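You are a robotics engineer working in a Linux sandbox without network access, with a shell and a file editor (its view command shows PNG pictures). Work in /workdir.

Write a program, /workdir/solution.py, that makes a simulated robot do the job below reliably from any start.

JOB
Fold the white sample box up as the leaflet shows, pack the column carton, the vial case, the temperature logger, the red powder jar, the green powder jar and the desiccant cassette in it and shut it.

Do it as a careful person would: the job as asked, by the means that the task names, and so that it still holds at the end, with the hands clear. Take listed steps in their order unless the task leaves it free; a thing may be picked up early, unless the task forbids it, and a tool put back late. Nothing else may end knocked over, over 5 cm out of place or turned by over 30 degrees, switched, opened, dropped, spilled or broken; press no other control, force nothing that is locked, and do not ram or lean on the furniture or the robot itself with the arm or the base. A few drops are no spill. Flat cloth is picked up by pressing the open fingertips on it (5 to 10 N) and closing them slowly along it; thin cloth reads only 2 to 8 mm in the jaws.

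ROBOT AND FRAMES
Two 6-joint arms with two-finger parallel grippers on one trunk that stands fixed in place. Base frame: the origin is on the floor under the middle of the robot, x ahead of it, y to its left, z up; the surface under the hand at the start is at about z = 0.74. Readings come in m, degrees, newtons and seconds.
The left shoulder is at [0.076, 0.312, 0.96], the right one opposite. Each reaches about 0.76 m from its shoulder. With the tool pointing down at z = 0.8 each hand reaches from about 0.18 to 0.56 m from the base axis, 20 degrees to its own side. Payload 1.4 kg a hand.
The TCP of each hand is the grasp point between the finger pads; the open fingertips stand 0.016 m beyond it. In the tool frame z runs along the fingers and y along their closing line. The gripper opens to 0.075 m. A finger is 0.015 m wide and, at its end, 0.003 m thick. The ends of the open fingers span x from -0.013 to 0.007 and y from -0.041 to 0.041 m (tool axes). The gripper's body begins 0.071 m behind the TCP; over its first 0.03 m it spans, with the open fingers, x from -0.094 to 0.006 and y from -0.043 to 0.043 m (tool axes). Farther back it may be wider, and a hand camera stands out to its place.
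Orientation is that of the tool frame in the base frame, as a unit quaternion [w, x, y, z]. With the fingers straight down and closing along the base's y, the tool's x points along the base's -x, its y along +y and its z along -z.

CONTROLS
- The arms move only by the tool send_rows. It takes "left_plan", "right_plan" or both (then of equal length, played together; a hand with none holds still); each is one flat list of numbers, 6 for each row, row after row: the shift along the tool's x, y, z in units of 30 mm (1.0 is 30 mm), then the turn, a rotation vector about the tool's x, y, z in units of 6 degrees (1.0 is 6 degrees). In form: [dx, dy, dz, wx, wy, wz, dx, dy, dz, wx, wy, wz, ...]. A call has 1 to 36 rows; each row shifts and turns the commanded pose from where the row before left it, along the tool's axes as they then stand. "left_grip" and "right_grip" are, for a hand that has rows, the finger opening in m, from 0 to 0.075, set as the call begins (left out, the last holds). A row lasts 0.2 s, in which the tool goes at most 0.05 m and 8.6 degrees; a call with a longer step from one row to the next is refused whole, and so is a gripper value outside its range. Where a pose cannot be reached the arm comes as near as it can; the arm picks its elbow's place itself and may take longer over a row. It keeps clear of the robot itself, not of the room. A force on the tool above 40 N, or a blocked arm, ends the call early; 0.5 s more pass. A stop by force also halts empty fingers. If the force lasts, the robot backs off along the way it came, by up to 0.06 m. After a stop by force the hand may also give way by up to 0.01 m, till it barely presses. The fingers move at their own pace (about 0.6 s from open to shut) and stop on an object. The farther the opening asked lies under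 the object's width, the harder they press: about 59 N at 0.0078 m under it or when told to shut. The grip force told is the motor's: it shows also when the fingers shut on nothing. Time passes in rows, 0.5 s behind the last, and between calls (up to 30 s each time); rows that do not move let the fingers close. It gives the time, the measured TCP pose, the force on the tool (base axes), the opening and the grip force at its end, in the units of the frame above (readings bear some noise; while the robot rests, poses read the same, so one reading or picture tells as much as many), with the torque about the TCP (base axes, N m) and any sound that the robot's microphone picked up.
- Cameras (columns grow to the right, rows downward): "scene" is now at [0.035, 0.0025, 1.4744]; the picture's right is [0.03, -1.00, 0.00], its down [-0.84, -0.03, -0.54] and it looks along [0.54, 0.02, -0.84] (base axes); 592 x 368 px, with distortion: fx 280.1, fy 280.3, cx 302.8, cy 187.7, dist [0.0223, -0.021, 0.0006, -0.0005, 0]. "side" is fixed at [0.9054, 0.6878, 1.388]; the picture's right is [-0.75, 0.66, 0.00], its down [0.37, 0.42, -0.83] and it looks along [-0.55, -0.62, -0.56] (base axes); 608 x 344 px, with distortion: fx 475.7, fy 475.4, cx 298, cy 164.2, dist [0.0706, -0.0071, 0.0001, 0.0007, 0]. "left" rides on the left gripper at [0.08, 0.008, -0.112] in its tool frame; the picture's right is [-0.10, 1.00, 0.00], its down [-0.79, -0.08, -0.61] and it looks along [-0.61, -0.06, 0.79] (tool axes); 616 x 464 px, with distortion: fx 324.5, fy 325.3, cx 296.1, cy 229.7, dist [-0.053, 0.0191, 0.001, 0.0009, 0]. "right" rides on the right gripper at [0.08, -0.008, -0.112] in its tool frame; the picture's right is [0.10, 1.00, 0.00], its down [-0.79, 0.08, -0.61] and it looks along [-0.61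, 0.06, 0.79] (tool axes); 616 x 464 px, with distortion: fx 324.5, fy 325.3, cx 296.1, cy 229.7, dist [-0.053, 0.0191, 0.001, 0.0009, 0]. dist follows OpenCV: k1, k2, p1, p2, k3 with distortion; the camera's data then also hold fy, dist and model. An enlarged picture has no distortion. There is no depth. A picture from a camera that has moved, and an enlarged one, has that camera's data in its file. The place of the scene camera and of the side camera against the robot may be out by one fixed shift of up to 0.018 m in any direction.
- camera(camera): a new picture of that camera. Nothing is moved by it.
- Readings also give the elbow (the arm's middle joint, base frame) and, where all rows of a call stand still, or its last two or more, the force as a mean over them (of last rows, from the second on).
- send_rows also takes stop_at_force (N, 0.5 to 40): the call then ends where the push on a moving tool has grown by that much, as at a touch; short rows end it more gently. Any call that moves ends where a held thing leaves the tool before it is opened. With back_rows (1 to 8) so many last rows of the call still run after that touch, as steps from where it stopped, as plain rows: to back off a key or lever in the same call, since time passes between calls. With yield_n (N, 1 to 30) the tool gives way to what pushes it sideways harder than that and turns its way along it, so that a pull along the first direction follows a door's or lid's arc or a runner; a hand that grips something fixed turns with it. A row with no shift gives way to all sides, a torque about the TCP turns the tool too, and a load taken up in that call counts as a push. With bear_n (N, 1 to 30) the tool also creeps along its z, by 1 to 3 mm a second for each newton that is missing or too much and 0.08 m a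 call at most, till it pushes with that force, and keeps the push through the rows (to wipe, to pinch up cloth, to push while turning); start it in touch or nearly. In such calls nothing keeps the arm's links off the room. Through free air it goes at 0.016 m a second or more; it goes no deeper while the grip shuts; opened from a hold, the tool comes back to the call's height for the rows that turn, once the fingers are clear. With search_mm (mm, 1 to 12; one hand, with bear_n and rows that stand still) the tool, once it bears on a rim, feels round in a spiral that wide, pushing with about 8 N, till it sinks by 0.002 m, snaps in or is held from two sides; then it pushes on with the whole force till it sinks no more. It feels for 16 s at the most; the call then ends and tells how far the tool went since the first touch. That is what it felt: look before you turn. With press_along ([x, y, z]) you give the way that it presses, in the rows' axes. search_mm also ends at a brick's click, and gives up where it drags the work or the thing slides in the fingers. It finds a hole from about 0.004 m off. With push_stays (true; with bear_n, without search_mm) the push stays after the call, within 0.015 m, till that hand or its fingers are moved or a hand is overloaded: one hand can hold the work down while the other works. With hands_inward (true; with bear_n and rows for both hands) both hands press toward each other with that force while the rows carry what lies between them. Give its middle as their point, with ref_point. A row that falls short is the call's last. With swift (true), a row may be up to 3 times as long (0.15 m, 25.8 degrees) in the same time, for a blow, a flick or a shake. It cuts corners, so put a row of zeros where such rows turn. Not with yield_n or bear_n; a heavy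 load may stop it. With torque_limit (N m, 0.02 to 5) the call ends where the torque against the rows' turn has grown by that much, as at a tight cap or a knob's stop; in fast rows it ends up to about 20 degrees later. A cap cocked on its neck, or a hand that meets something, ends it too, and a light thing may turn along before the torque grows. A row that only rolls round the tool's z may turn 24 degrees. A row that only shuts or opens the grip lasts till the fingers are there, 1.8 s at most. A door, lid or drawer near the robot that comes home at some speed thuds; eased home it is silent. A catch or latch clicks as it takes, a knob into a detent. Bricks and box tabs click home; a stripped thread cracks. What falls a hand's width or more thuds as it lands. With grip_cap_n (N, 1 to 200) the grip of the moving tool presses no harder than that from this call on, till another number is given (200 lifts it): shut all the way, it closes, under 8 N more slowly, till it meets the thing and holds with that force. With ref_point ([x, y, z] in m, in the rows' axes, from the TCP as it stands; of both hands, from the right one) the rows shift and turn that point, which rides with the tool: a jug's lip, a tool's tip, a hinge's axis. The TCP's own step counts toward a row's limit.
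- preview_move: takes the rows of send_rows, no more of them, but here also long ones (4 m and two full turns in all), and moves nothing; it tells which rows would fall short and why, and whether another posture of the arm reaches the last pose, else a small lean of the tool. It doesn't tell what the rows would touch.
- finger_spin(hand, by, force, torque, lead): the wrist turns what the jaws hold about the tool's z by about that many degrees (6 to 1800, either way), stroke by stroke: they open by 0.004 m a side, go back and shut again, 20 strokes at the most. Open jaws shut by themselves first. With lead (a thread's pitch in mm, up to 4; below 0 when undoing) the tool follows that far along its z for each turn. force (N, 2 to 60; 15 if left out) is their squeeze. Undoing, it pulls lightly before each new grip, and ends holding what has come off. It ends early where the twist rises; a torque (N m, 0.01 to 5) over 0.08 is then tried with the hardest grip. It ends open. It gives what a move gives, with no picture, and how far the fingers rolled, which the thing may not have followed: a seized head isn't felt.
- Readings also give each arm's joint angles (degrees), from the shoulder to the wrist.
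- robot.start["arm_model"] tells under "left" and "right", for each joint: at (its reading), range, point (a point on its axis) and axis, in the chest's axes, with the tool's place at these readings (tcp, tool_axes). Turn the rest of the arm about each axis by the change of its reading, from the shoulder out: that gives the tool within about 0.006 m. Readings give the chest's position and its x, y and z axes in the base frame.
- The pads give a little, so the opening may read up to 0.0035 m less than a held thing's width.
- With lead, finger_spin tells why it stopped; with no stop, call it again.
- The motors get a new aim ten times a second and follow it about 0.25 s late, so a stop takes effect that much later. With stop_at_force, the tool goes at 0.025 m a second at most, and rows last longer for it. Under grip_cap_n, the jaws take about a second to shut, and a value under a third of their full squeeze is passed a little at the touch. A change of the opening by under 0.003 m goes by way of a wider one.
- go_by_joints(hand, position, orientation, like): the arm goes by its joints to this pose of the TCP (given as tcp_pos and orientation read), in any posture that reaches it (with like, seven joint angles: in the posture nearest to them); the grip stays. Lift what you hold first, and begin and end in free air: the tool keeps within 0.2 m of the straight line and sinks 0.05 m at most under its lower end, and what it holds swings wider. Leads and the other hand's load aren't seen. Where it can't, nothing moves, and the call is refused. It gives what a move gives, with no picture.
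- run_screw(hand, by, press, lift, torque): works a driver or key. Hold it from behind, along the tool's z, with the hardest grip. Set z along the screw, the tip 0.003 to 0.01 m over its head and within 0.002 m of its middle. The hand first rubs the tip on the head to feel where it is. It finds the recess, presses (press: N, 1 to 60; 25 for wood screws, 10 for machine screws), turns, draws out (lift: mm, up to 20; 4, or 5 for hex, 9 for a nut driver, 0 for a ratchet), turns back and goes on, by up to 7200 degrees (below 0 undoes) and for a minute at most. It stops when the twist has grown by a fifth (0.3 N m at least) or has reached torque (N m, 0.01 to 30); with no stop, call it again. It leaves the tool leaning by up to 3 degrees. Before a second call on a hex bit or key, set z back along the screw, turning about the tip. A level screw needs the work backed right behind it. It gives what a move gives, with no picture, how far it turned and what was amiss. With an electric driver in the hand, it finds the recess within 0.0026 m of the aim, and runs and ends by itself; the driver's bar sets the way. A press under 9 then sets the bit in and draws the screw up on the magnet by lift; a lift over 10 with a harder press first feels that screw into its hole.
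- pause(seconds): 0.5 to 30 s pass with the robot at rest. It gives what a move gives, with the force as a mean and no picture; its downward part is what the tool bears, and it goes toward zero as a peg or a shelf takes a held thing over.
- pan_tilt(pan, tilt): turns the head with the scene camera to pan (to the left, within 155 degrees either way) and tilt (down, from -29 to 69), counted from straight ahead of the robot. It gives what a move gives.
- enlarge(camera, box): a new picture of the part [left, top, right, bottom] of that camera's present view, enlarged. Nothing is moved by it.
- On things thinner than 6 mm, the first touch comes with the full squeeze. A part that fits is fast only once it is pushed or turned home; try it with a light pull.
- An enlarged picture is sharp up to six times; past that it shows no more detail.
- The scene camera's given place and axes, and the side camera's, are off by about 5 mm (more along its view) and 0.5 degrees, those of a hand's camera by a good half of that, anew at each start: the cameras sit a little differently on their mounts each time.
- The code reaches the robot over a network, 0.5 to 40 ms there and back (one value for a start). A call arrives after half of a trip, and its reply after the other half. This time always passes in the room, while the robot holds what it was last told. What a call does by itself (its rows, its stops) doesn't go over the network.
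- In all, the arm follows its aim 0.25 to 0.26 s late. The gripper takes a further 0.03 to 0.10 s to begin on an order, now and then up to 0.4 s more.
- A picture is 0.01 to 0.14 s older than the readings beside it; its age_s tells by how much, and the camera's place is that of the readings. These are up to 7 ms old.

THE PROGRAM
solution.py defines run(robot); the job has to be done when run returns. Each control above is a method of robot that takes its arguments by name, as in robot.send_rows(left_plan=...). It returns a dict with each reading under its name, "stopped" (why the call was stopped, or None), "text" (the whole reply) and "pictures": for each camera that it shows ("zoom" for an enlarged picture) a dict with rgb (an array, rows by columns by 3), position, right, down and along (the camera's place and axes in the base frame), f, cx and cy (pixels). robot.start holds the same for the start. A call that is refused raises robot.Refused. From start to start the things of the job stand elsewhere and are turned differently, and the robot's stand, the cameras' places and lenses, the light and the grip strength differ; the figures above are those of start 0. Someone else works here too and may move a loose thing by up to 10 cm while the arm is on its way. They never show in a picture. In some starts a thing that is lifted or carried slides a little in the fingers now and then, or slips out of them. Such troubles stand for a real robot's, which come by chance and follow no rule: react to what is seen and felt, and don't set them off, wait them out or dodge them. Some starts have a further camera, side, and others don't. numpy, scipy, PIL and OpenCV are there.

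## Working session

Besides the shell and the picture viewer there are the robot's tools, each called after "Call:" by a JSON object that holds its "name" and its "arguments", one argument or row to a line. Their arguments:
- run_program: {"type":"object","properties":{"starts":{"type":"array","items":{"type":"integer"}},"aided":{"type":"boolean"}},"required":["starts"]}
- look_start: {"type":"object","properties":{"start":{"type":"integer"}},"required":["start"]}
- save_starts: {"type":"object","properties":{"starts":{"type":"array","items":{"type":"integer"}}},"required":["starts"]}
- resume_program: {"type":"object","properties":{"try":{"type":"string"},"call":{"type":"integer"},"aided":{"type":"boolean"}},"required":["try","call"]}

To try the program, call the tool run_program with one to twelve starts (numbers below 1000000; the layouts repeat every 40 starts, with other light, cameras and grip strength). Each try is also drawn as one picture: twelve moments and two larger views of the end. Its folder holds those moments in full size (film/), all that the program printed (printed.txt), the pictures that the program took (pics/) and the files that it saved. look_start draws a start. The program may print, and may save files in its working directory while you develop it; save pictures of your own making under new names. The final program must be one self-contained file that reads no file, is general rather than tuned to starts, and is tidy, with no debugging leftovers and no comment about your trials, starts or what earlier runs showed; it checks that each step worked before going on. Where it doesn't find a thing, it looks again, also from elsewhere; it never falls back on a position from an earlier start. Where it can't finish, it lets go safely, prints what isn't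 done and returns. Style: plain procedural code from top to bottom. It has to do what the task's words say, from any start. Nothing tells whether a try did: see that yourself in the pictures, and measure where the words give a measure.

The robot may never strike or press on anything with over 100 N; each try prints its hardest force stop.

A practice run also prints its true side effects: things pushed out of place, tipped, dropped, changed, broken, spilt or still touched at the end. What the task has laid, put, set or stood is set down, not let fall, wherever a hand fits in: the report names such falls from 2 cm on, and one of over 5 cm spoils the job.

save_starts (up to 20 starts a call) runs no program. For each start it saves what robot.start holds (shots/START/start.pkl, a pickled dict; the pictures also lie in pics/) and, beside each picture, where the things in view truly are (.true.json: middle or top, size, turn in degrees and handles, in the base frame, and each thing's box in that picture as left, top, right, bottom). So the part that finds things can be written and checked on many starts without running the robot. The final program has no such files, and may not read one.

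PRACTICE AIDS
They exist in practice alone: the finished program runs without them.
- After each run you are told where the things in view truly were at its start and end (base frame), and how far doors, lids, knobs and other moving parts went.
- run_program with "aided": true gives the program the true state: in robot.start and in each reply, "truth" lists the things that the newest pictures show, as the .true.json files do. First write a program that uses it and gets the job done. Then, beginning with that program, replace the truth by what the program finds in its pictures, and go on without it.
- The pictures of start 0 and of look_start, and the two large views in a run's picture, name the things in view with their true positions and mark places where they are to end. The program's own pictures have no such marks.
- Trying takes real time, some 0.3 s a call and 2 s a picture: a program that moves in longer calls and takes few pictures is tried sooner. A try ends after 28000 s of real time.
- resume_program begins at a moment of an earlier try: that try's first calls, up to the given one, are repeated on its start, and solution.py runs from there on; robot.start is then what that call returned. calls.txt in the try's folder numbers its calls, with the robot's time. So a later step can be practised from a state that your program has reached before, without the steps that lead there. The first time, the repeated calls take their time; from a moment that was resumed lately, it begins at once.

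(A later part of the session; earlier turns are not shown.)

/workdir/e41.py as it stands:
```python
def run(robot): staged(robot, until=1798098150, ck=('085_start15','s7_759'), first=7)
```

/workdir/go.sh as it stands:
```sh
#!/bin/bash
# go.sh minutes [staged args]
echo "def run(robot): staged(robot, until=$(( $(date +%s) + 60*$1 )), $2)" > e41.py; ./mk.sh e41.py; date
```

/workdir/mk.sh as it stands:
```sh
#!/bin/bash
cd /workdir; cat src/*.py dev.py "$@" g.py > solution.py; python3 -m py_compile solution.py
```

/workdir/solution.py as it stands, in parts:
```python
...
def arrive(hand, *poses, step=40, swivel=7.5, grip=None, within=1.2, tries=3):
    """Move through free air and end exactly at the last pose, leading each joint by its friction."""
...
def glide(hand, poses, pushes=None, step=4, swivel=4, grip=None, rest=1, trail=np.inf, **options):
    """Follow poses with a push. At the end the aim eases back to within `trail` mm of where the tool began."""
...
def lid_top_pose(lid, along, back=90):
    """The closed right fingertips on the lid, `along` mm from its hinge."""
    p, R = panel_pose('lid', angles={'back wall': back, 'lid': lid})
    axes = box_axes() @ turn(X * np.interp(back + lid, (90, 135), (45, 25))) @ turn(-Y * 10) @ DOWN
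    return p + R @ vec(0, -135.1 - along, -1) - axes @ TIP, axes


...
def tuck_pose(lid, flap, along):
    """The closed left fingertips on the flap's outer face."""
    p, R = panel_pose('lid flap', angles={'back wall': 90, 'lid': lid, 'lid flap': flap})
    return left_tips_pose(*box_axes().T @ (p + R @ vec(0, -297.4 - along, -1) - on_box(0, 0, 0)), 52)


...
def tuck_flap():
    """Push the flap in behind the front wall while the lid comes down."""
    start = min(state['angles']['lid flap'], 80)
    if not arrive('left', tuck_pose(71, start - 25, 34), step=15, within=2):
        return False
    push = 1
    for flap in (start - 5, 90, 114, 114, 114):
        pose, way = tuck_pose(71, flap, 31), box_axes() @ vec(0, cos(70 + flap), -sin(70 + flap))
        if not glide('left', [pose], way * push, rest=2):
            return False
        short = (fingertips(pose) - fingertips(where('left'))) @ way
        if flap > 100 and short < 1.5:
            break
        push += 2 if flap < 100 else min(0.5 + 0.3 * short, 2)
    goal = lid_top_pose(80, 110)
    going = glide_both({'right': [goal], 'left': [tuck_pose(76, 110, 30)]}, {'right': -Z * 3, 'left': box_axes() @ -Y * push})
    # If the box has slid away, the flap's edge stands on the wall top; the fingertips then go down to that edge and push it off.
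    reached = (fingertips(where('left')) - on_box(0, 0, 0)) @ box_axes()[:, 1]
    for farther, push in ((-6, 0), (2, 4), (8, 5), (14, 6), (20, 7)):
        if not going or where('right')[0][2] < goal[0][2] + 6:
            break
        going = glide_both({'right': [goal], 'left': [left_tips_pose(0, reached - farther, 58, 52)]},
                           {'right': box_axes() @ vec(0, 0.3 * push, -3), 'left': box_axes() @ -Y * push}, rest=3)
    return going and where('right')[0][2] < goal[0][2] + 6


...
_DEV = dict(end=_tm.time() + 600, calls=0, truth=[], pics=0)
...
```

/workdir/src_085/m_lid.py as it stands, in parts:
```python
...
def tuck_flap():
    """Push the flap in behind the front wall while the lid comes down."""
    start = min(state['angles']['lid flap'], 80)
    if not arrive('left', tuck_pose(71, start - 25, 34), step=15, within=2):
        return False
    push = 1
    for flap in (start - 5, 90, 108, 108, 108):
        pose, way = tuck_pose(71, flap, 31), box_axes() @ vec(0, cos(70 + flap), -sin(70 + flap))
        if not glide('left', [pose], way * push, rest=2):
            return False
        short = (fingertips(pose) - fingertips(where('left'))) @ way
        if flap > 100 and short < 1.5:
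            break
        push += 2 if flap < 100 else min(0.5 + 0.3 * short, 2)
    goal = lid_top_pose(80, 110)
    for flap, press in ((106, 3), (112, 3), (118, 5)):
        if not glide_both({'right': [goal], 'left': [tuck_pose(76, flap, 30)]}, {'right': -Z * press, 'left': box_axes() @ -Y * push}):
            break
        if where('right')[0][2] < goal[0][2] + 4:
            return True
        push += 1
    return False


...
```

```bash
cd /workdir && cat dev.py && cat src/n_run.py
```

```text
# ================================================================ DEV ONLY
import pickle as _pk, time as _tm, os as _os, glob as _gl
np.set_printoptions(suppress=True, linewidth=200, precision=1)
_LOG = open('log.txt', 'w')
def log(*a):
    _LOG.write(' '.join(str(x) for x in a) + '\n'); _LOG.flush()
_SHORT = {'right side': 'nS', 'left side': 'fS', 'right front ear': 'nFE', 'left front ear': 'fFE', 'right back ear': 'nBE', 'left back ear': 'fBE', 'front wall': 'F', 'wall top': 'T', 'inner wall': 'I', 'back wall': 'B', 'lid': 'L', 'right lid wing': 'nW', 'left lid wing': 'fW', 'lid flap': 'LF'}
_DEV = dict(end=_tm.time() + 600, calls=0, truth=[], pics=0)
class _Proxy:
    def __init__(self, robot):
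        self._r = robot; self.start = robot.start; self.Refused = robot.Refused
        _DEV['truth'] = robot.start.get('truth') or []
    def __getattr__(self, name):
        f = getattr(self._r, name)
        def g(**kw):
            if _tm.time() > _DEV['end']: raise TimeoutError()
            try: r = f(**kw)
            except self.Refused as e:
                log('  REFUSED', name, e); raise
            finally: _DEV['calls'] += 1
            if r.get('truth'): _DEV['truth'] = r['truth']
            if name in ('send_rows', 'go_by_joints'):
                extra = [l for l in r['text'].split('\n') if not l.startswith(('stop', 't:', 'left_', 'right_', 'chest', 'head', 'left joints', 'right joints'))]
                if extra: log('  #%d TEXT' % _DEV['calls'], extra)
                if r['stopped']: log('  #%d STOP' % _DEV['calls'], r['stopped'][11:70], 'of', len(kw.get('right_plan') or kw.get('left_plan') or []) // 6)
            return r
        return g
def true_place():
    for t in _DEV['truth']:
        if t['name'] == 'white sample box':
            return vec(t['centre'][0] * 1000, t['centre'][1] * 1000, (t['yaw']) % 360 - 180)
def true_angles():
    known = state.setdefault('_angles', {k: 0.0 for k in _SHORT.values()})
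    known.update({_SHORT[t['name'][17:]]: t['now'] for t in _DEV['truth'] if 'now' in t and t['name'][17:] in _SHORT})
    return known
def tinfo():
    seen = [_SHORT.get(t['name'][17:]) for t in _DEV['truth']]
    out = ' '.join(('%s=%.0f' if kv[0] in seen else '%s~%.0f') % kv for kv in true_angles().items() if abs(kv[1]) > 0.6)
    for t in _DEV['truth']:
        if t['name'] == 'white sample box': out += ' box %s' % true_place() + (' tilt %s' % t['tilt'] if t['tilt'] else '')
    return out
def show(hand, tag='', local=(0, 0, 16)):
    c, B = box_pose(state['place']); p, R = where(hand); r = state['reply']; a = aim(hand)
    log('#%d' % _DEV['calls'], tag, hand[0], 'tip', B.T @ (p + R @ vec(*local) - c), 'lag', B.T @ (p - a[0]), B.T @ rotvec(R @ a[1].T), 'F', wrist_force(hand), 'o %.1f g %.0f |' % (opening(hand), r[hand + '_grip_force']), tinfo())
def checkpoint(name):
    if name == 'front':
        _DEV['hems'] = _DEV.get('hems', 0) + 1
        if _DEV['hems'] > 4: raise TimeoutError()
    name += '%d' % _DEV['calls']
    _pk.dump(({k: v for k, v in state.items() if k not in ('robot', 'reply')}, _DEV['calls']), open('ck_%s.pkl' % name, 'wb'))
    log('CHECKPOINT', name, 't', state['reply']['t'])
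def restore(robot, run, name):
    s, _DEV['calls'] = _pk.load(open('/workdir/runs/%s/ck_%s.pkl' % (run, name), 'rb'))
    state['push'] = {h: np.zeros(6) for h in HANDS}; state.update(s); state['push'] = {h: np.resize(np.append(v, np.zeros(3)), 6) for h, v in state['push'].items()}; state['robot'] = robot; state['reply'] = robot.start; state.setdefault('clicks', 0)
def snap(cam, pt=(0, 0, 0), half=150):
    c, B = box_pose(state['place']); P = c + B @ vec(*pt)
    if cam in HANDS: return state['robot'].camera(camera=cam)
    pts = P + np.array([[x, y, z] for x in (-1, 1) for y in (-1, 1) for z in (-0.3, 0.3)]) * half
    if cam == 'scene': return scene_view(pts)
    v = state['side']; q = project(v, pts); H, W = v['gray'].shape
    lo, hi = q.min(0), q.max(0); hw = min(max(hi[0] - lo[0], (hi[1] - lo[1]) * W / H) / 2 * 0.8, W / 2); hh = hw * H / W
    m = np.clip((lo + hi) / 2, (hw, hh), (W - hw, H - hh))
    return state['robot'].enlarge(camera='side', box=[int(m[0] - hw), int(m[1] - hh), int(m[0] + hw), int(m[1] + hh)])
def at(pt, R, local=(0, 0, 16)):
    c, B = box_pose(state['place']); R = B @ R
    return c + B @ vec(*pt) - R @ vec(*local), R
def tool(spin, lean=0, toward=0):
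    """box-frame orientation: spin about z, then top of the tool leans `lean` deg toward azimuth `toward`"""
    return turn(vec(-sin(toward), cos(toward), 0) * lean) @ turn(Z * spin) @ DOWN
def margin(hand, pose): return inverse(hand, to_read(hand, pose))[1]
def bx(v): return box_pose(state['place'])[1] @ vec(*v)
def tip(hand, local=(0, 0, 16)):
    c, B = box_pose(state['place']); p, R = where(hand); return B.T @ (p + R @ vec(*local) - c)
def wrist_force(hand):
    """sideways force that the tips exert, from the lag of the soft wrist joints (box axes)"""
    q = inverse(hand, reading(hand))[0]; dq = inverse(hand, state['command'][hand])[0] - q
    (p, R), pts, ax = chain(hand, q)
    J = np.cross(ax, (p + R @ Z * 16 - pts) / 1000); w = 1 / (np.radians(JOINT_LAG) * JOINT_STIFFNESS + 0.02)
    F = np.linalg.lstsq(J * w[:, None], np.radians(dq) * JOINT_STIFFNESS * w, rcond=None)[0]
    return box_pose(state['place'])[1].T @ F
_LONG = dict(nS='near wall', fS='far wall', nFE='near front ear', fFE='far front ear', nBE='near back ear', fBE='far back ear', F='front wall', T='wall top', I='inner wall', B='back wall', L='lid', nW='near wing', fW='far wing', LF='lid flap')
def sync():
    if true_place() is not None: state['place'] = true_place() + (0, 0.7, 0.3)
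    state['angles'] = {_LONG[k]: v for k, v in true_angles().items()}
def _unused(): pass
def record(kind, view, **more):
    n = _DEV['calls']; _os.makedirs('looks', exist_ok=True)
    _pk.dump(dict(kind=kind, view={k: v for k, v in view.items() if k != 'gray'}, before=dict(place=state['place'], angles=dict(state['angles'])), truth=_DEV['truth'],
                  known=dict(true_angles()), hands={h: where(h) for h in HANDS}, **more), open('looks/%04d.pkl' % n, 'wb'))
def sighted(view, place, names, found, angles, share):
    n = _DEV['calls']; _os.makedirs('looks', exist_ok=True)
    _pk.dump(dict(view={k: v for k, v in view.items() if k != 'gray'}, place=place, before=dict(state['angles']), names=names, found=found, angles=angles, truth=_DEV['truth']), open('looks/%04d.pkl' % n, 'wb'))
    short = {v: k for k, v in _LONG.items()}; tp = true_place()
    log('  look #%d t%.0f' % (n, state['reply']['t']), ' '.join('%s=%.0f' % (short[k], angles[k]) for k in names), '(%s)' % fresh(' '.join(short[k] for k in names)), found.round(), '%.2f' % share,
        '' if tp is None or norm((found - tp) * vec(1, 1, 3)) < 4 else 'ERR %s' % (found - tp))
def true_thing(name):
    for t in _DEV['truth']:
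        if t['name'] == name: return dict(foot=vec(t['centre'][0], t['centre'][1], t['foot_top_z'][0]) * 1000, heading=t['yaw'], size=GOODS[name][0])
def spotted(name, view, best):
    t, f = true_thing(name), best[1]; hand = 'hand' in view
    err = None if not (t and f) else vec(*(f['foot'] - t['foot'])[:2], (f['heading'] - t['heading'] + 90) % 180 - 90 if 'jar' not in name else 0)
    if (hand and (err is None or norm(err) > 8 or best[0] > 1.5)) or not f or (err is not None and norm(err) > 5 and not hand) or f['size'] != GOODS[name][0]:
        _pk.dump(dict(view={k: v for k, v in view.items() if k != 'gray'}, name=name, truth=_DEV['truth'], place=state['place']), open('looks/t%04d%s.pkl' % (_DEV['calls'], name[:3]), 'wb'))
        log('  spot #%d' % _DEV['calls'], name[:5], 'hand' if hand else '', '%.1f' % best[0], err, f and f['size'] != GOODS[name][0] and 'SIDE' or '')
def peek(tag):
    log('  peek #%d' % _DEV['calls'], tag); _os.makedirs('looks', exist_ok=True); r = state['reply']
    for cam in ('side', 'scene'):
        if cam in state:
            v = snap(cam, (0, 40, 50), 130); cv2.imwrite('looks/p%04d_%s.png' % (_DEV['calls'], cam), (v['rgb'] if 'rgb' in v else v['pictures']['zoom']['rgb'])[..., ::-1])
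def say(tag): log('  ', tag, fresh('B L LF nBE fBE'), (true_place() - state['place']).round() if true_place() is not None else '', 'R', tip('right')[1:].round(), 'L', tip('left')[1:].round())
_DEV['trace'] = False
def trace(crease, tag):
    if tag[:2] == '--': log(tag, 'side', crease['side'], 'a%.0f' % crease['angle'], 'room %.0f' % bite_room(crease), 'P%.0f' % state['most press']); return
    short = {v: k for k, v in _LONG.items()}
    log('     %s d%.0f o%.0f r%.0f' % (tag[:8], *bite_now(crease)), 'f%.0f g%.0f' % (norm(force('right')), state['reply']['right_grip_force']), fresh(short[crease['name']]), '' if true_place() is None else 'b%.0f' % ((true_place() - state['place'])[:2] @ crease['out'][:2]))
def guarded(f):
    def run(robot):
        try: f(robot)
        except Exception as e:
            import traceback; log(traceback.format_exc()[-700:])
    return run
def fresh(keys):
    seen = [_SHORT.get(t['name'][17:]) for t in _DEV['truth']]; A = true_angles()
    return ' '.join('%s=%.0f' % (k, A[k]) for k in keys.split() if k in seen)
def hemlog(y, z):
    w = opening('left'); t = tip('left', (6, -w / 2, 16)); R = box_axes().T @ where('left')[1]
    log('#%d' % _DEV['calls'], 'goal %.0f,%.0f at %.0f,%.0f,%.0f roll%.0f' % (y, z, t[0], t[1], t[2], atan2(-R[1, 2], -R[2, 2])), 'F', wrist_force('left').round(), 'o%.0f g%.0f' % (w, state['reply']['left_grip_force']), fresh('F T I nS fS nFE fFE'), (true_place() - state['place']).round() if true_place() is not None else '')
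def earlog(side, end):
    log('   #%d' % _DEV['calls'], side, end, fresh('nS fS nFE fFE nBE fBE'), (true_place() - state['place']).round() if true_place() is not None else '')
def rlog(crease, tag):
    pin, w, roll = bite_now(crease)
    log('#%d' % _DEV['calls'], tag, 'd%.1f o%.1f r%.1f g%.0f' % (pin, w, roll, state['reply']['right_grip_force']), fresh('F T I nS fS nFE fFE'), (true_place() - state['place']).round() if true_place() is not None else '')
def staged(robot, ck=None, first=0, last=99, until=0):
    robot = _Proxy(robot); t0 = _tm.time(); _DEV['end'] = until
    if ck: restore(robot, *ck)
    else:
        begin(robot)
        if 'side' in robot.start['pictures']: pic = robot.start['pictures']['side']; state['side'] = make_view(pic, given_pose(pic))
    for index, (name, step) in list(enumerate(STEPS))[first:last]:
        try: step()
        except TimeoutError:
            log('TIMEOUT in', name); return
        except Exception as e:
            import traceback
            log('TROUBLE', e, tinfo(), '' if isinstance(e, Trouble) else traceback.format_exc()[-900:]); checkpoint('trouble')
            if index in (0, 1, 3): return
            try: let_go_safely(); look()
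            except TimeoutError: return
            except Exception as e: log('TROUBLE again', e)
        checkpoint('s%d_' % (index + 1)); log('   real %.0f cpu %.0f' % (_tm.time() - t0, _tm.process_time()))
    print('DONE')
import sys as _sys
def _wrap(name, before=None, after=None):
    f = globals()[name]
    def g(*a, **k):
        caller = _sys._getframe(1).f_code.co_name
        if before: before(caller, *a, **k)
        r = f(*a, **k)
        if after:
            try: after(caller, r, *a, **k)
            except TimeoutError: raise
            except Exception as e: log('  (log failed)', name, repr(e))
        return r
    globals()[name] = g
def _fit_before(c, view, place, names): _DEV['fit'] = view, place, dict(state['angles'])
def _fit_after(c, r, view, place, names): sighted(view, place, names, *r)
_wrap('fit_box', None, _fit_after)
_wrap('glance', None, lambda c, r, *a: log('  glance #%d' % _DEV['calls'], state['place'].round(), '' if true_place() is None else (true_place() - state['place']).round()))
for _n in ('lift_flap', 'tip_flap', 'overbend_flap'):
    _wrap(_n, lambda c, crease, *a, _n=_n: trace(crease, '-- %s %s' % (crease['name'], _n[:4])))
def _bear_after(c, r, crease, steps, *a, **k):
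    if c in ('roll_up', 'bend', 'tip_flap') or not r: trace(crease, c[:4] if r else 'stop')
_wrap('bear', None, _bear_after)
_wrap('stand_front', None, lambda c, r, goal: rlog(front_crease(), 'stand %d %s' % (goal, r)))
_wrap('front_upright', None, lambda c, r: rlog(front_crease(), 'upright %s' % r))
def _glide_after(c, r, hand, poses, *a, **k):
    if c in ('tuck_inner_wall', 'clamp_hem'):
        g = box_axes().T @ (fingertips(poses[-1]) - on_box(0, 0, 0)); hemlog(g[1], g[2])
    elif c == 'press_hem' and hand == 'right': log('#%d' % _DEV['calls'], 'press', tip('right').round(), 'f%.0f' % norm(force('right')), fresh('F T I'))
    elif c in ('lower_lid', 'tuck_flap', 'raise_lid', 'shut_lid', 'sweep', 'stand_back_wall'): say('%s #%d' % (c[:5], _DEV['calls']))
_wrap('glide', None, _glide_after)
_wrap('glide_both', None, lambda c, r, *a, **k: say('both #%d' % _DEV['calls']))
_wrap('shift_box', lambda c, goal: log('  shift from', state['place'].round(), 'to', goal))
def _thing_after(c, found, name, view):
    if c == '<genexpr>' and not found: return
    spotted(name, view, (found['misfit'] if found else 9, found))
_wrap('find_thing', None, _thing_after)
_wrap('pick_up', None, lambda c, r, name, found, spot, unseen: log('  pick #%d' % _DEV['calls'], name[:5], r and np.round(r), 'spot', spot, 'o%.0f' % opening('left')))
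_wrap('carry_in', None, lambda c, r, *a: r or log('  NOT CARRIED #%d' % _DEV['calls']))
_wrap('make_hem', lambda c: checkpoint('front'))
for _n in ('tuck_inner_wall', 'lower_lid', 'tuck_flap'):
    _wrap(_n, None, lambda c, r, _n=_n: r or peek(_n))
_wrap('lid_shut', None, lambda c, r: log('  lid_shut', r, tinfo()))


# ---------------------------------------------------------------- the job

def measure_blank(guess):
    """Find the flat blank in an enlarged picture of the scene camera."""
    view = scene_view(blank_corners(guess))
    place, share = match_blank(view, guess, (36, 36), guess[2] + np.arange(-8, 9, 2), 3)
    return view, place, share


def get_bearings():
    """Find the blank, use its outline to learn the errors of the arms and the cameras, and map the table round it."""
    park(*HANDS)
    for _ in range(3):
        _, before, _ = measure_blank(find_blank())
        views = survey(before)
        view, after, share = measure_blank(before)
        if share > 0.3 and norm((after - before) * vec(1, 1, 2)) < 7:
            place, sightings = calibrate(views, before)
            if all(sum(found[0]['hand'] == hand for found in sightings) >= 3 for hand in HANDS):
                break
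    else:
        raise Trouble('the flat box could not be measured')
    seen, _, _ = sight_blank(view, after)
    state['scene_error'] = difference(view['given'], compose(box_pose(place), seen))
    state.update(place=place, angles=dict.fromkeys(PANELS, 0.0), share=0.45, shifts=0)
    state['right end'] = place[1] - 520
    map_table(scene_view())


def fold_sides():
    for side in SIDES:
        crease_flap(side + ' wall', 86.5, 83.5, 79)


def crease_lid():
    for side in SIDES:
        crease_flap(side + ' wing', 93, 89.5, 87)
    crease_flap('lid flap', 66, 60, 55)


def let_go_safely():
    if 8 < opening('left') < 60 and state['reply']['left_grip_force'] > 5:
        set_down()
    for hand in HANDS:
        if where(hand)[0][2] < TABLE + 110:
            lift_off(hand, 80, grip=min(opening(hand) + 25, 75), grip_cap_n=200)
    park(*HANDS)


STEPS = (('finding the box', get_bearings), ('the side walls', fold_sides), ('the ears', fold_ears), ('the front wall', roll_in_front),
         ("the lid's wings and flap", crease_lid), ('the back wall', raise_lid), ('packing', pack), ('shutting the lid', shut_lid))


def run(robot):
    begin(robot)
    for index, (_, step) in enumerate(STEPS):
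        try:
            step()
        except (Trouble, robot.Refused) as trouble:
            let_go_safely()
            print('Stopped: %s. Not done: %s.' % (trouble, ', '.join(name for name, _ in STEPS[index:])))
            return
    print('The box is folded, packed and shut.')
```

```bash
cd /workdir && ls runs | tail -5; ls runs/085_start15/*.pkl; tail -30 runs/086*/log.txt
./go.sh 10 "ck=('085_start15','s7_759'), first=7"
python3 - <<'E'
s=open('/workdir/solution.py').read()
s=s.replace("for flap in (start - 5, 90, 114, 114, 114):","for flap in (start - 5, 90, 108, 108, 108):").replace("tuck_pose(76, 110, 30)","tuck_pose(76, 106, 30)")
open('/workdir/solution.py','w').write(s)
E
python3 -m py_compile solution.py
```

```text
085_start6
085_start7
085_start8
085_start9
086_start15
runs/085_start15/ck_front315.pkl
runs/085_start15/ck_front362.pkl
runs/085_start15/ck_front398.pkl
runs/085_start15/ck_front434.pkl
runs/085_start15/ck_s1_34.pkl
runs/085_start15/ck_s2_191.pkl
runs/085_start15/ck_s3_240.pkl
runs/085_start15/ck_s4_485.pkl
runs/085_start15/ck_s5_630.pkl
runs/085_start15/ck_s6_649.pkl
runs/085_start15/ck_s7_759.pkl
runs/085_start15/ck_s8_831.pkl
runs/085_start15/ck_trouble830.pkl
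   sweep #767 L=30 LF=66 [-0.  1.  0.] R [-21. 166.] L [91. 39.]
   lower #768 L=46 LF=66 [-0.  1.  0.] R [  5. 143.] L [91. 39.]
   lower #769 L=58 LF=66 [-0.  1.  0.] R [ 15. 114.] L [91. 39.]
   lower #770 L=58 LF=66 [-0.  1.  0.] R [ 14. 114.] L [134.  98.]
   lower #771 B=90 L=71 LF=66 [-0. -0.  0.] R [18. 89.] L [134.  98.]
   tuck_ #773 L=71 LF=66 [-0. -0.  0.] R [18. 88.] L [89. 81.]
   tuck_ #774 L=77 LF=83 [-0. -1.  0.] R [17. 88.] L [77. 74.]
   tuck_ #775 L=77 LF=104 [-0. -5. -1.] R [15. 87.] L [64. 72.]
   both #776 L=86 LF=91 [ -1. -11.  -1.] R [16. 67.] L [65. 59.]
   shut_ #777 L=87 LF=90 [ -1. -11.  -1.] R [17. 66.] L [174. 129.]
   shut_ #778 L=93 LF=87 [ -1. -11.  -1.] R [18. 49.] L [173. 129.]
   shut_ #779 L=93 LF=88 [ -1. -11.  -1.] R [18. 48.] L [173. 129.]
  look #783 t1574 B=94 L=88 LF=91 (B=88 L=94) [ 387. -162.   -3.] 0.36 ERR [ 0.8 -4.5  0.1]
  lid_shut True nS=90 fS~89 nFE~90 fFE~90 nBE=90 fBE=89 F~89 T~84 I~95 B=88 L=94 nW=93 fW~92 LF~88 box [ 386. -158.   -3.]
CHECKPOINT s8_783 t 1574.0
   real 63 cpu 7
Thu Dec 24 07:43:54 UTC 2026
```

Call:
{"name": "resume_program", "arguments": {
  "try": "085_start15",
  "call": 759,
  "aided": true
}}

```text
start 15: the program ran to its end; ended at 1575 s after 24 calls; force stops 0; side effects: none; picture: runs/087_start15/film.png
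truly, at the start (base frame, m): white sample box middle [0.47, -0.282, 0.741], turned -163.0 degrees; column carton middle [0.583, 0.062, 0.754], turned -87.0 degrees; white sample box inside top [0.471, -0.283, 0.743], turned -163.0 degrees; vial case middle [0.513, 0.104, 0.754], turned -96.0 degrees; temperature logger middle [0.513, 0.01, 0.752], turned -10.0 degrees; red powder jar middle [0.441, 0.112, 0.754], turned -90.0 degrees; green powder jar middle [0.441, 0.012, 0.754], turned -90.0 degrees; desiccant cassette middle [0.383, 0.061, 0.753], turned -95.0 degrees; white sample box right front ear middle [0.317, -0.212, 0.741], turned to -0.0 degrees (shut 90.0, open 0.0); white sample box inner wall middle [0.421, -0.124, 0.741], turned to -0.0 degrees (shut 90.0, open 0.0); white sample box wall top middle [0.429, -0.15, 0.741], turned to -0.0 degrees (shut 90.0, open 0.0); white sample box front wall middle [0.437, -0.176, 0.741], turned to -0.0 degrees (shut 90.0, open 0.0); folded teal scrub top middle [0.519, 0.536, 0.769], turned -89.0 degrees; folded teal scrub top middle [0.536, 0.541, 0.749], turned -91.0 degrees; white sample box right side middle [0.35, -0.319, 0.741], turned to 0.0 degrees (shut 90.0, open 0.0); white sample box left front ear middle [0.557, -0.137, 0.741], turned to -0.0 degrees (shut 90.0, open 0.0)
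truly, at the end (base frame, m): white sample box middle [0.386, -0.157, 0.741], turned 177.0 degrees; column carton middle [0.456, -0.169, 0.753], turned -92.0 degrees; white sample box inside top [0.386, -0.159, 0.743], turned 177.0 degrees; vial case middle [0.403, -0.198, 0.753], turned -93.0 degrees; temperature logger middle [0.411, -0.126, 0.751], turned -95.0 degrees; red powder jar middle [0.343, -0.207, 0.753], turned -95.0 degrees; green powder jar middle [0.329, -0.161, 0.753], turned -99.0 degrees; desiccant cassette middle [0.368, -0.118, 0.752], turned -92.0 degrees; white sample box right back ear middle [0.308, -0.237, 0.766], turned to 89.4 degrees (shut 90.0, open 0.0); white sample box back wall middle [0.382, -0.244, 0.766], turned to 87.9 degrees (shut 90.0, open 0.0); white sample box left back ear middle [0.457, -0.244, 0.766], turned to 89.4 degrees (shut 90.0, open 0.0); white sample box lid middle [0.386, -0.164, 0.786], turned to 94.3 degrees (shut 90.0, open 0.0); white sample box right lid wing middle [0.29, -0.157, 0.768], turned to 92.7 degrees (shut 90.0, open 0.0); white sample box right side middle [0.285, -0.152, 0.766], turned to 89.6 degrees (shut 90.0, open 0.0); folded teal scrub top middle [0.519, 0.536, 0.769], turned -89.0 degrees; folded teal scrub top middle [0.536, 0.541, 0.749], turned -91.0 degrees
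truly, parts that move: white sample box right front ear turns from 90 (shut) to 0 (open) degrees: -0 at the start, -0 to -0 on the way, -0 at the end; white sample box inner wall turns from 90 (shut) to 0 (open) degrees: -0 at the start, -0 to 95.2 on the way, 95.2 at the end; white sample box wall top turns from 90 (shut) to 0 (open) degrees: -0 at the start, -0 to 84.1 on the way, 83.9 at the end; white sample box front wall turns from 90 (shut) to 0 (open) degrees: -0 at the start, -0 to 89.4 on the way, 89.4 at the end; white sample box right side turns from 90 (shut) to 0 (open) degrees: 0 at the start, 0 to 89.6 on the way, 89.6 at the end; white sample box left front ear turns from 90 (shut) to 0 (open) degrees: -0 at the start, -0 to -0 on the way, -0 at the end; white sample box lid flap turns from 90 (shut) to 0 (open) degrees: 66.3 at the start, 66.2 to 94.4 on the way, 85.5 at the end; white sample box right lid wing turns from 90 (shut) to 0 (open) degrees: 93 at the start, 92.7 to 93 on the way, 92.7 at the end
DONE
```

```bash
cd /workdir && cat runs/087*/log.txt | tail -22
./go.sh 10 "ck=('085_start15','s7_759'), first=7"
cat >> solution.py <<'E'
_tf = tuck_flap
def tuck_flap():
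    if not _DEV.get('failed'):
        _DEV['failed'] = True
        arrive('left', tuck_pose(71, 41, 34), step=15, within=2)
        glide('right', [lid_top_pose(82, 110)], -Z * 2, rest=4)
        return False
    return _tf()
E
python3 -m py_compile solution.py
```

```text
   sweep #766 L=30 LF=66 [-0.  1.  0.] R [-21. 167.] L [91. 40.]
   lower #767 L=46 LF=66 [-0.  1.  0.] R [  5. 143.] L [91. 40.]
   lower #768 B=90 L=58 LF=66 [-0.  1.  0.] R [ 14. 115.] L [91. 40.]
   lower #769 B=90 L=58 LF=66 [-0.  1.  0.] R [ 14. 115.] L [134.  99.]
   lower #770 B=90 L=71 LF=66 [-0. -0.  0.] R [18. 89.] L [134. 100.]
   tuck_ #773 B=90 L=71 LF=66 [-0. -0.  0.] R [18. 88.] L [89. 82.]
   tuck_ #774 L=77 LF=81 [-0. -1. -1.] R [17. 88.] L [77. 75.]
   tuck_ #775 L=78 LF=94 [-0. -7. -1.] R [15. 87.] L [66. 72.]
   both #776 L=87 LF=91 [ -1. -10.  -1.] R [16. 67.] L [66. 61.]
   shut_ #777 L=87 LF=90 [ -1. -10.  -1.] R [17. 66.] L [174. 131.]
   shut_ #778 L=92 LF=88 [ -1. -10.  -1.] R [19. 48.] L [174. 132.]
   shut_ #779 L=92 LF=88 [ -1. -10.  -1.] R [19. 48.] L [174. 133.]
  look #783 t1574 B=92 L=88 LF=90 (B=88 L=94) [ 387. -160.   -3.] 0.36 
  lid_shut True nS=90 fS~89 nFE~90 fFE~90 nBE=89 fBE=89 F~89 T~84 I~95 B=88 L=94 nW=93 fW~92 LF~88 box [ 386. -157.   -3.]
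CHECKPOINT s8_783 t 1573.7
   real 58 cpu 4
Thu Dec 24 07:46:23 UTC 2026
```

Call:
{"name": "resume_program", "arguments": {
  "try": "085_start15",
  "call": 759,
  "aided": true
}}

```text
start 15: the program ran to its end; ended at 1761 s after 96 calls; force stops 1, the hardest at 48 N; side effects: none; picture: runs/088_start15/film.png
truly, at the start (base frame, m): white sample box middle [0.47, -0.282, 0.741], turned -163.0 degrees; column carton middle [0.583, 0.062, 0.754], turned -87.0 degrees; white sample box inside top [0.471, -0.283, 0.743], turned -163.0 degrees; vial case middle [0.513, 0.104, 0.754], turned -96.0 degrees; temperature logger middle [0.513, 0.01, 0.752], turned -10.0 degrees; red powder jar middle [0.441, 0.112, 0.754], turned -90.0 degrees; green powder jar middle [0.441, 0.012, 0.754], turned -90.0 degrees; desiccant cassette middle [0.383, 0.061, 0.753], turned -95.0 degrees; white sample box right front ear middle [0.317, -0.212, 0.741], turned to -0.0 degrees (shut 90.0, open 0.0); white sample box inner wall middle [0.421, -0.124, 0.741], turned to -0.0 degrees (shut 90.0, open 0.0); white sample box wall top middle [0.429, -0.15, 0.741], turned to -0.0 degrees (shut 90.0, open 0.0); white sample box front wall middle [0.437, -0.176, 0.741], turned to -0.0 degrees (shut 90.0, open 0.0); folded teal scrub top middle [0.519, 0.536, 0.769], turned -89.0 degrees; folded teal scrub top middle [0.536, 0.541, 0.749], turned -91.0 degrees; white sample box right side middle [0.35, -0.319, 0.741], turned to 0.0 degrees (shut 90.0, open 0.0); white sample box left front ear middle [0.557, -0.137, 0.741], turned to -0.0 degrees (shut 90.0, open 0.0)
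truly, at the end (base frame, m): white sample box middle [0.381, -0.147, 0.741], turned 172.0 degrees; column carton middle [0.45, -0.164, 0.753], turned -97.0 degrees; white sample box inside top [0.381, -0.148, 0.743], turned 172.0 degrees; vial case middle [0.394, -0.19, 0.753], turned -97.0 degrees; temperature logger middle [0.409, -0.117, 0.751], turned -100.0 degrees; red powder jar middle [0.333, -0.196, 0.753], turned -99.0 degrees; green powder jar middle [0.323, -0.146, 0.753], turned -103.0 degrees; desiccant cassette middle [0.366, -0.105, 0.752], turned -97.0 degrees; white sample box lid flap middle [0.374, -0.2, 0.952], turned to -6.3 degrees (shut 90.0, open 0.0); white sample box lid middle [0.369, -0.233, 0.856], turned to 57.5 degrees (shut 90.0, open 0.0); white sample box right lid wing middle [0.276, -0.202, 0.853], turned to 91.0 degrees (shut 90.0, open 0.0); white sample box left lid wing middle [0.468, -0.227, 0.853], turned to 90.7 degrees (shut 90.0, open 0.0); white sample box back wall middle [0.368, -0.247, 0.761], turned to 52.8 degrees (shut 90.0, open 0.0); white sample box right back ear middle [0.296, -0.221, 0.766], turned to 86.6 degrees (shut 90.0, open 0.0); white sample box left back ear middle [0.444, -0.24, 0.766], turned to 86.6 degrees (shut 90.0, open 0.0); folded teal scrub top middle [0.519, 0.536, 0.769], turned -89.0 degrees
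truly, parts that move: white sample box right front ear turns from 90 (shut) to 0 (open) degrees: -0 at the start, -0 to -0 on the way, -0 at the end; white sample box inner wall turns from 90 (shut) to 0 (open) degrees: -0 at the start, -0 to 95.7 on the way, 95.7 at the end; white sample box wall top turns from 90 (shut) to 0 (open) degrees: -0 at the start, -0 to 84.1 on the way, 83.4 at the end; white sample box front wall turns from 90 (shut) to 0 (open) degrees: -0 at the start, -0 to 89.6 on the way, 89.4 at the end; white sample box right side turns from 90 (shut) to 0 (open) degrees: 0 at the start, 0 to 89.2 on the way, 89.2 at the end; white sample box left front ear turns from 90 (shut) to 0 (open) degrees: -0 at the start, -0 to -0 on the way, -0 at the end; white sample box lid flap turns from 90 (shut) to 0 (open) degrees: 66.3 at the start, -48.9 to 81.1 on the way, -6.3 at the end; white sample box right lid wing turns from 90 (shut) to 0 (open) degrees: 93 at the start, 91 to 93 on the way, 91 at the end
DONE
```

```bash
cd /workdir && cat runs/088*/log.txt | cut -c1-170 | head -90
```

```text
   sweep #766 L=30 LF=66 [-0.  1.  0.] R [-20. 167.] L [91. 40.]
   lower #767 L=46 LF=66 [-0.  1.  0.] R [  6. 143.] L [91. 40.]
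   lower #768 B=90 L=58 LF=66 [-0.  1.  0.] R [ 15. 115.] L [91. 40.]
   lower #769 B=90 L=58 LF=66 [-0.  1.  0.] R [ 15. 115.] L [134.  99.]
   lower #770 L=71 LF=66 [-0. -0.  0.] R [18. 90.] L [134.  99.]
   tuck_ #773 L=83 LF=56 [-0. -0.  0.] R [22. 65.] L [99. 92.]
   shut_ #774 L=83 LF=56 [-0. -0.  0.] R [22. 66.] L [99. 92.]
   shut_ #775 L=83 LF=56 [-0. -0.  0.] R [22. 66.] L [207. 162.]
   shut_ #776 B=51 L=48 LF=56 [-0. -0.  0.] R [-223.  129.] L [207. 162.]
  look #780 t1566 B=60 L=36 (B=51 L=48) [ 388. -147.   -3.] 0.25 
  look #781 t1566 B=60 L=36 (B=51 L=48) [ 387. -147.   -3.] 0.18 
  lid_shut False nS~89 fS~89 nFE~90 fFE~90 nBE=86 fBE=86 F~89 T~84 I~95 B=51 L=48 nW=93 fW=93 LF=56 box [ 387. -147.   -2.]
   stand #791 B=86 L=60 LF=56 nBE=89 [-0.  0. -0.] R [-42.  86.] L [90. 41.]
   lower #792 B=85 L=66 LF=56 [-0.  0. -0.] R [ 11. 111.] L [91. 41.]
   lower #793 B=85 L=66 LF=56 [-0.  0. -0.] R [ 11. 111.] L [134.  99.]
   lower #794 L=77 LF=56 [-0.  0. -0.] R [17. 87.] L [134.  99.]
   tuck_ #797 L=77 LF=56 [-0.  0. -0.] R [17. 87.] L [89. 82.]
   tuck_ #798 L=77 LF=81 [-0. -1. -0.] R [17. 87.] L [77. 74.]
   tuck_ #799 L=79 LF=81 [ -0. -18.  -0.] R [15. 86.] L [58. 78.]
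   both #800 L=85 LF=55 [ -0. -19.  -0.] R [19. 68.] L [56. 77.]
   shut_ #801 L=85 LF=54 [ -0. -19.  -0.] R [19. 67.] L [165. 146.]
   shut_ #802 L=88 LF=8 [ -0. -19.  -0.] R [21. 56.] L [165. 146.]
   shut_ #803 L=88 LF=7 [ -0. -19.  -0.] R [22. 55.] L [165. 147.]
  look #807 t1634 B=50 L=48 (B=52 L=54) [ 388. -166.   -3.] 0.22 
  lid_shut False nS=89 fS~89 nFE~90 fFE~90 nBE=86 fBE=86 F~90 T~84 I~95 B=52 L=54 nW=93 fW=93 LF=26 box [ 387. -166.   -3.]
  shift from [ 388. -166.   -3.] to [ 392. -144.    0.]
  #809 STOP row 2 (right hand): the force on the tool passed its limit  of 6
  look #814 t1650  () [ 383. -129.   -7.] 0.17 ERR [ 2.2  9.  -0.5]
  look #815 t1650  () [ 383. -128.   -8.] 0.12 ERR [ 2.   9.5 -0.7]
   stand #821 B=89 L=68 LF=31 nBE=90 [-0.  0. -1.] R [-38.  75.] L [91. 43.]
   lower #822 B=89 L=68 LF=31 nBE=90 [-0.  0. -1.] R [-38.  75.] L [135.  97.]
   lower #823 B=89 L=73 LF=31 [-0.  0. -1.] R [14. 86.] L [135.  98.]
   tuck_ #825 B=86 L=78 LF=40 [-0.  0. -1.] R [14. 86.] L [90. 85.]
   tuck_ #826 L=82 LF=41 [-1. -8.  0.] R [14. 86.] L [74. 76.]
   tuck_ #827 L=81 LF=41 [ -3. -24.   0.] R [14. 86.] L [52. 84.]
   both #828 L=89 LF=36 [ -3. -24.   0.] R [16. 63.] L [55. 68.]
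   shut_ #829 L=89 LF=36 [ -3. -24.   0.] R [16. 63.] L [165. 136.]
   shut_ #830 L=89 LF=7 [ -3. -24.   0.] R [18. 55.] L [165. 136.]
   shut_ #831 L=92 LF=-44 [ -3. -24.   0.] R [17. 51.] L [165. 137.]
  look #835 t1708 B=30 L=68 (B=52 L=56) [ 380. -153.   -7.] 0.21 
  lid_shut False nS~89 fS~89 nFE~90 fFE~90 nBE=87 fBE=87 F~89 T~84 I~95 B=52 L=56 nW=91 fW=91 LF=-6 box [ 380. -153.   -7.]
   stand #840 B=88 L=70 LF=-6 nBE=89 [ 0.  2. -0.] R [-39.  73.] L [92. 42.]
   lower #841 B=88 L=70 LF=-6 nBE=89 [ 0.  2. -0.] R [-38.  73.] L [135.  98.]
   lower #842 B=86 L=76 LF=-6 [ 2.  7. -1.] R [13. 86.] L [135.  98.]
   tuck_ #844 B=86 L=76 LF=-6 [ 2.  7. -1.] R [13. 86.] L [90. 82.]
   tuck_ #845 B=86 L=76 LF=-14 [ 2.  7. -1.] R [13. 86.] L [76. 75.]
   tuck_ #846 B=85 L=76 LF=-39 [ 2.  7. -1.] R [13. 86.] L [58. 81.]
   both #847 B=86 L=84 LF=-49 [ 0.  6. -1.] R [18. 70.] L [64. 57.]
   shut_ #848 B=87 L=87 LF=-6 [ 0.  6. -1.] R [18. 65.] L [174. 127.]
   shut_ #849 B=88 L=92 LF=-25 [ 0.  6. -1.] R [15. 53.] L [174. 127.]
   shut_ #850 B=88 L=93 LF=-40 [ 0.  6. -1.] R [16. 51.] L [174. 127.]
  look #854 t1758 B=30 L=69 (B=53 L=58) [ 382. -146.   -8.] 0.20 
  lid_shut False nS~89 fS~89 nFE~90 fFE~90 nBE=87 fBE=87 F~89 T~83 I~96 B=53 L=58 nW=91 fW=91 LF=-6 box [ 381. -147.   -8.]
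TROUBLE the lid would not stay shut nS~89 fS~89 nFE~90 fFE~90 nBE=87 fBE=87 F~89 T~83 I~96 B=53 L=58 nW=91 fW=91 LF=-6 box [ 381. -147.   -8.] 
CHECKPOINT trouble854 t 1757.7
  look #855 t1758  () [ 382. -146.   -8.] 0.22 
CHECKPOINT s8_855 t 1757.7
   real 277 cpu 42
```

```bash
cd /workdir && for d in runs/085_start* runs/084_start*; do echo "== $d"; grep -E "tuck_ #|both #" $d/log.txt | cut -c4-110 | head -7; done 2>/dev/null | head -150
```

```text
== runs/085_start1
tuck_ #563 L=70 LF=67 [0. 4. 0.] R [20. 91.] L [91. 82.]
tuck_ #564 L=74 LF=88 [0. 3. 0.] R [18. 89.] L [78. 74.]
tuck_ #565 L=76 LF=107 [0. 3. 0.] R [17. 89.] L [67. 71.]
both #566 L=84 LF=100 [-2. -2.  0.] R [18. 70.] L [68. 53.]
== runs/085_start11
tuck_ #599 L=70 LF=68 [0. 0. 0.] R [20. 91.] L [90. 80.]
tuck_ #600 L=76 LF=87 [0. 0. 0.] R [18. 90.] L [77. 72.]
tuck_ #601 L=76 LF=105 [ 0. -2.  0.] R [18. 90.] L [66. 72.]
both #602 L=85 LF=91 [-2. -8.  0.] R [18. 70.] L [68. 56.]
== runs/085_start13
tuck_ #633 L=70 LF=67 [2. 4. 0.] R [15. 89.] L [90. 81.]
tuck_ #634 L=74 LF=87 [2. 4. 0.] R [13. 88.] L [79. 73.]
tuck_ #635 L=76 LF=107 [2. 3. 0.] R [12. 87.] L [67. 71.]
both #636 L=86 LF=91 [-0. -3.  0.] R [12. 68.] L [70. 55.]
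== runs/085_start15
tuck_ #772 L=71 LF=66 [-0. -1.  0.] R [18. 89.] L [89. 82.]
tuck_ #773 L=77 LF=80 [-0. -3.  0.] R [16. 88.] L [76. 75.]
tuck_ #774 L=78 LF=93 [-0. -6.  0.] R [15. 87.] L [66. 74.]
both #775 L=80 LF=88 [ -0. -10.   0.] R [15. 80.] L [65. 72.]
both #776 L=80 LF=88 [ -0. -10.   0.] R [15. 80.] L [64. 72.]
both #777 L=80 LF=88 [ -0. -10.   0.] R [14. 80.] L [64. 73.]
== runs/085_start17
tuck_ #621 L=69 LF=71 [-0. -1.  0.] R [16. 91.] L [91. 80.]
tuck_ #622 L=74 LF=92 [-0. -1.  0.] R [15. 90.] L [76. 71.]
tuck_ #623 L=76 LF=110 [-0. -2.  0.] R [14. 89.] L [64. 71.]
both #624 L=85 LF=94 [ -4. -10.   0.] R [13. 69.] L [66. 57.]
== runs/085_start18
tuck_ #703 L=70 LF=68 [0. 3. 0.] R [20. 91.] L [91. 80.]
tuck_ #704 L=76 LF=84 [0. 0. 0.] R [19. 90.] L [77. 72.]
tuck_ #705 L=77 LF=101 [ 0. -2.  0.] R [18. 90.] L [66. 70.]
both #706 L=86 LF=91 [-2. -7.  0.] R [18. 69.] L [67. 59.]
== runs/085_start3
tuck_ #698 L=70 LF=66 [0. 4. 0.] R [19. 90.] L [89. 83.]
tuck_ #699 L=76 LF=82 [-0.  0.  0.] R [18. 90.] L [76. 75.]
tuck_ #700 L=76 LF=99 [-0. -2.  0.] R [17. 89.] L [65. 72.]
both #701 L=86 LF=91 [-2. -8.  0.] R [17. 68.] L [65. 60.]
== runs/085_start5
tuck_ #602 L=70 LF=69 [ 0.  3. -1.] R [19. 91.] L [91. 81.]
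tuck_ #603 L=73 LF=89 [ 0.  3. -1.] R [17. 90.] L [79. 73.]
tuck_ #604 L=75 LF=107 [ 0.  3. -1.] R [17. 90.] L [67. 73.]
both #605 L=84 LF=97 [-1. -2. -1.] R [17. 71.] L [70. 57.]
== runs/085_start6
tuck_ #700 L=70 LF=67 [ 0.  2. -0.] R [18. 90.] L [91. 82.]
tuck_ #701 L=76 LF=86 [ 0.  2. -0.] R [17. 89.] L [78. 73.]
tuck_ #702 L=76 LF=105 [ 0.  0. -0.] R [16. 89.] L [67. 72.]
both #703 L=85 LF=91 [-0. -6. -0.] R [14. 70.] L [68. 60.]
== runs/085_start7
tuck_ #676 L=70 LF=67 [ 1. -0. -0.] R [17. 89.] L [90. 83.]
tuck_ #677 L=75 LF=86 [ 1. -0. -0.] R [15. 88.] L [78. 75.]
tuck_ #678 L=76 LF=104 [ 0. -4. -0.] R [14. 87.] L [65. 73.]
both #679 L=86 LF=91 [-2. -9. -0.] R [15. 66.] L [67. 61.]
== runs/085_start8
tuck_ #697 L=70 LF=68 [-0. -1.  1.] R [20. 91.] L [92. 82.]
tuck_ #698 L=75 LF=85 [-0. -1.  1.] R [19. 89.] L [80. 73.]
tuck_ #699 L=76 LF=106 [-1. -2.  1.] R [17. 89.] L [67. 70.]
both #700 L=85 LF=91 [-3. -8.  1.] R [16. 68.] L [69. 55.]
== runs/085_start9
tuck_ #590 L=71 LF=67 [-0.  1.  0.] R [21. 90.] L [91. 76.]
tuck_ #591 L=74 LF=88 [-0.  1.  0.] R [19. 89.] L [79. 69.]
tuck_ #592 L=77 LF=108 [-0. -0.  0.] R [17. 88.] L [65. 68.]
both #593 L=85 LF=100 [-1. -3.  0.] R [19. 70.] L [68. 52.]
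== runs/084_start0
== runs/084_start10
== runs/084_start12
== runs/084_start13
== runs/084_start14
== runs/084_start15
== runs/084_start16
== runs/084_start18
== runs/084_start19
== runs/084_start2
== runs/084_start4
== runs/084_start7
```

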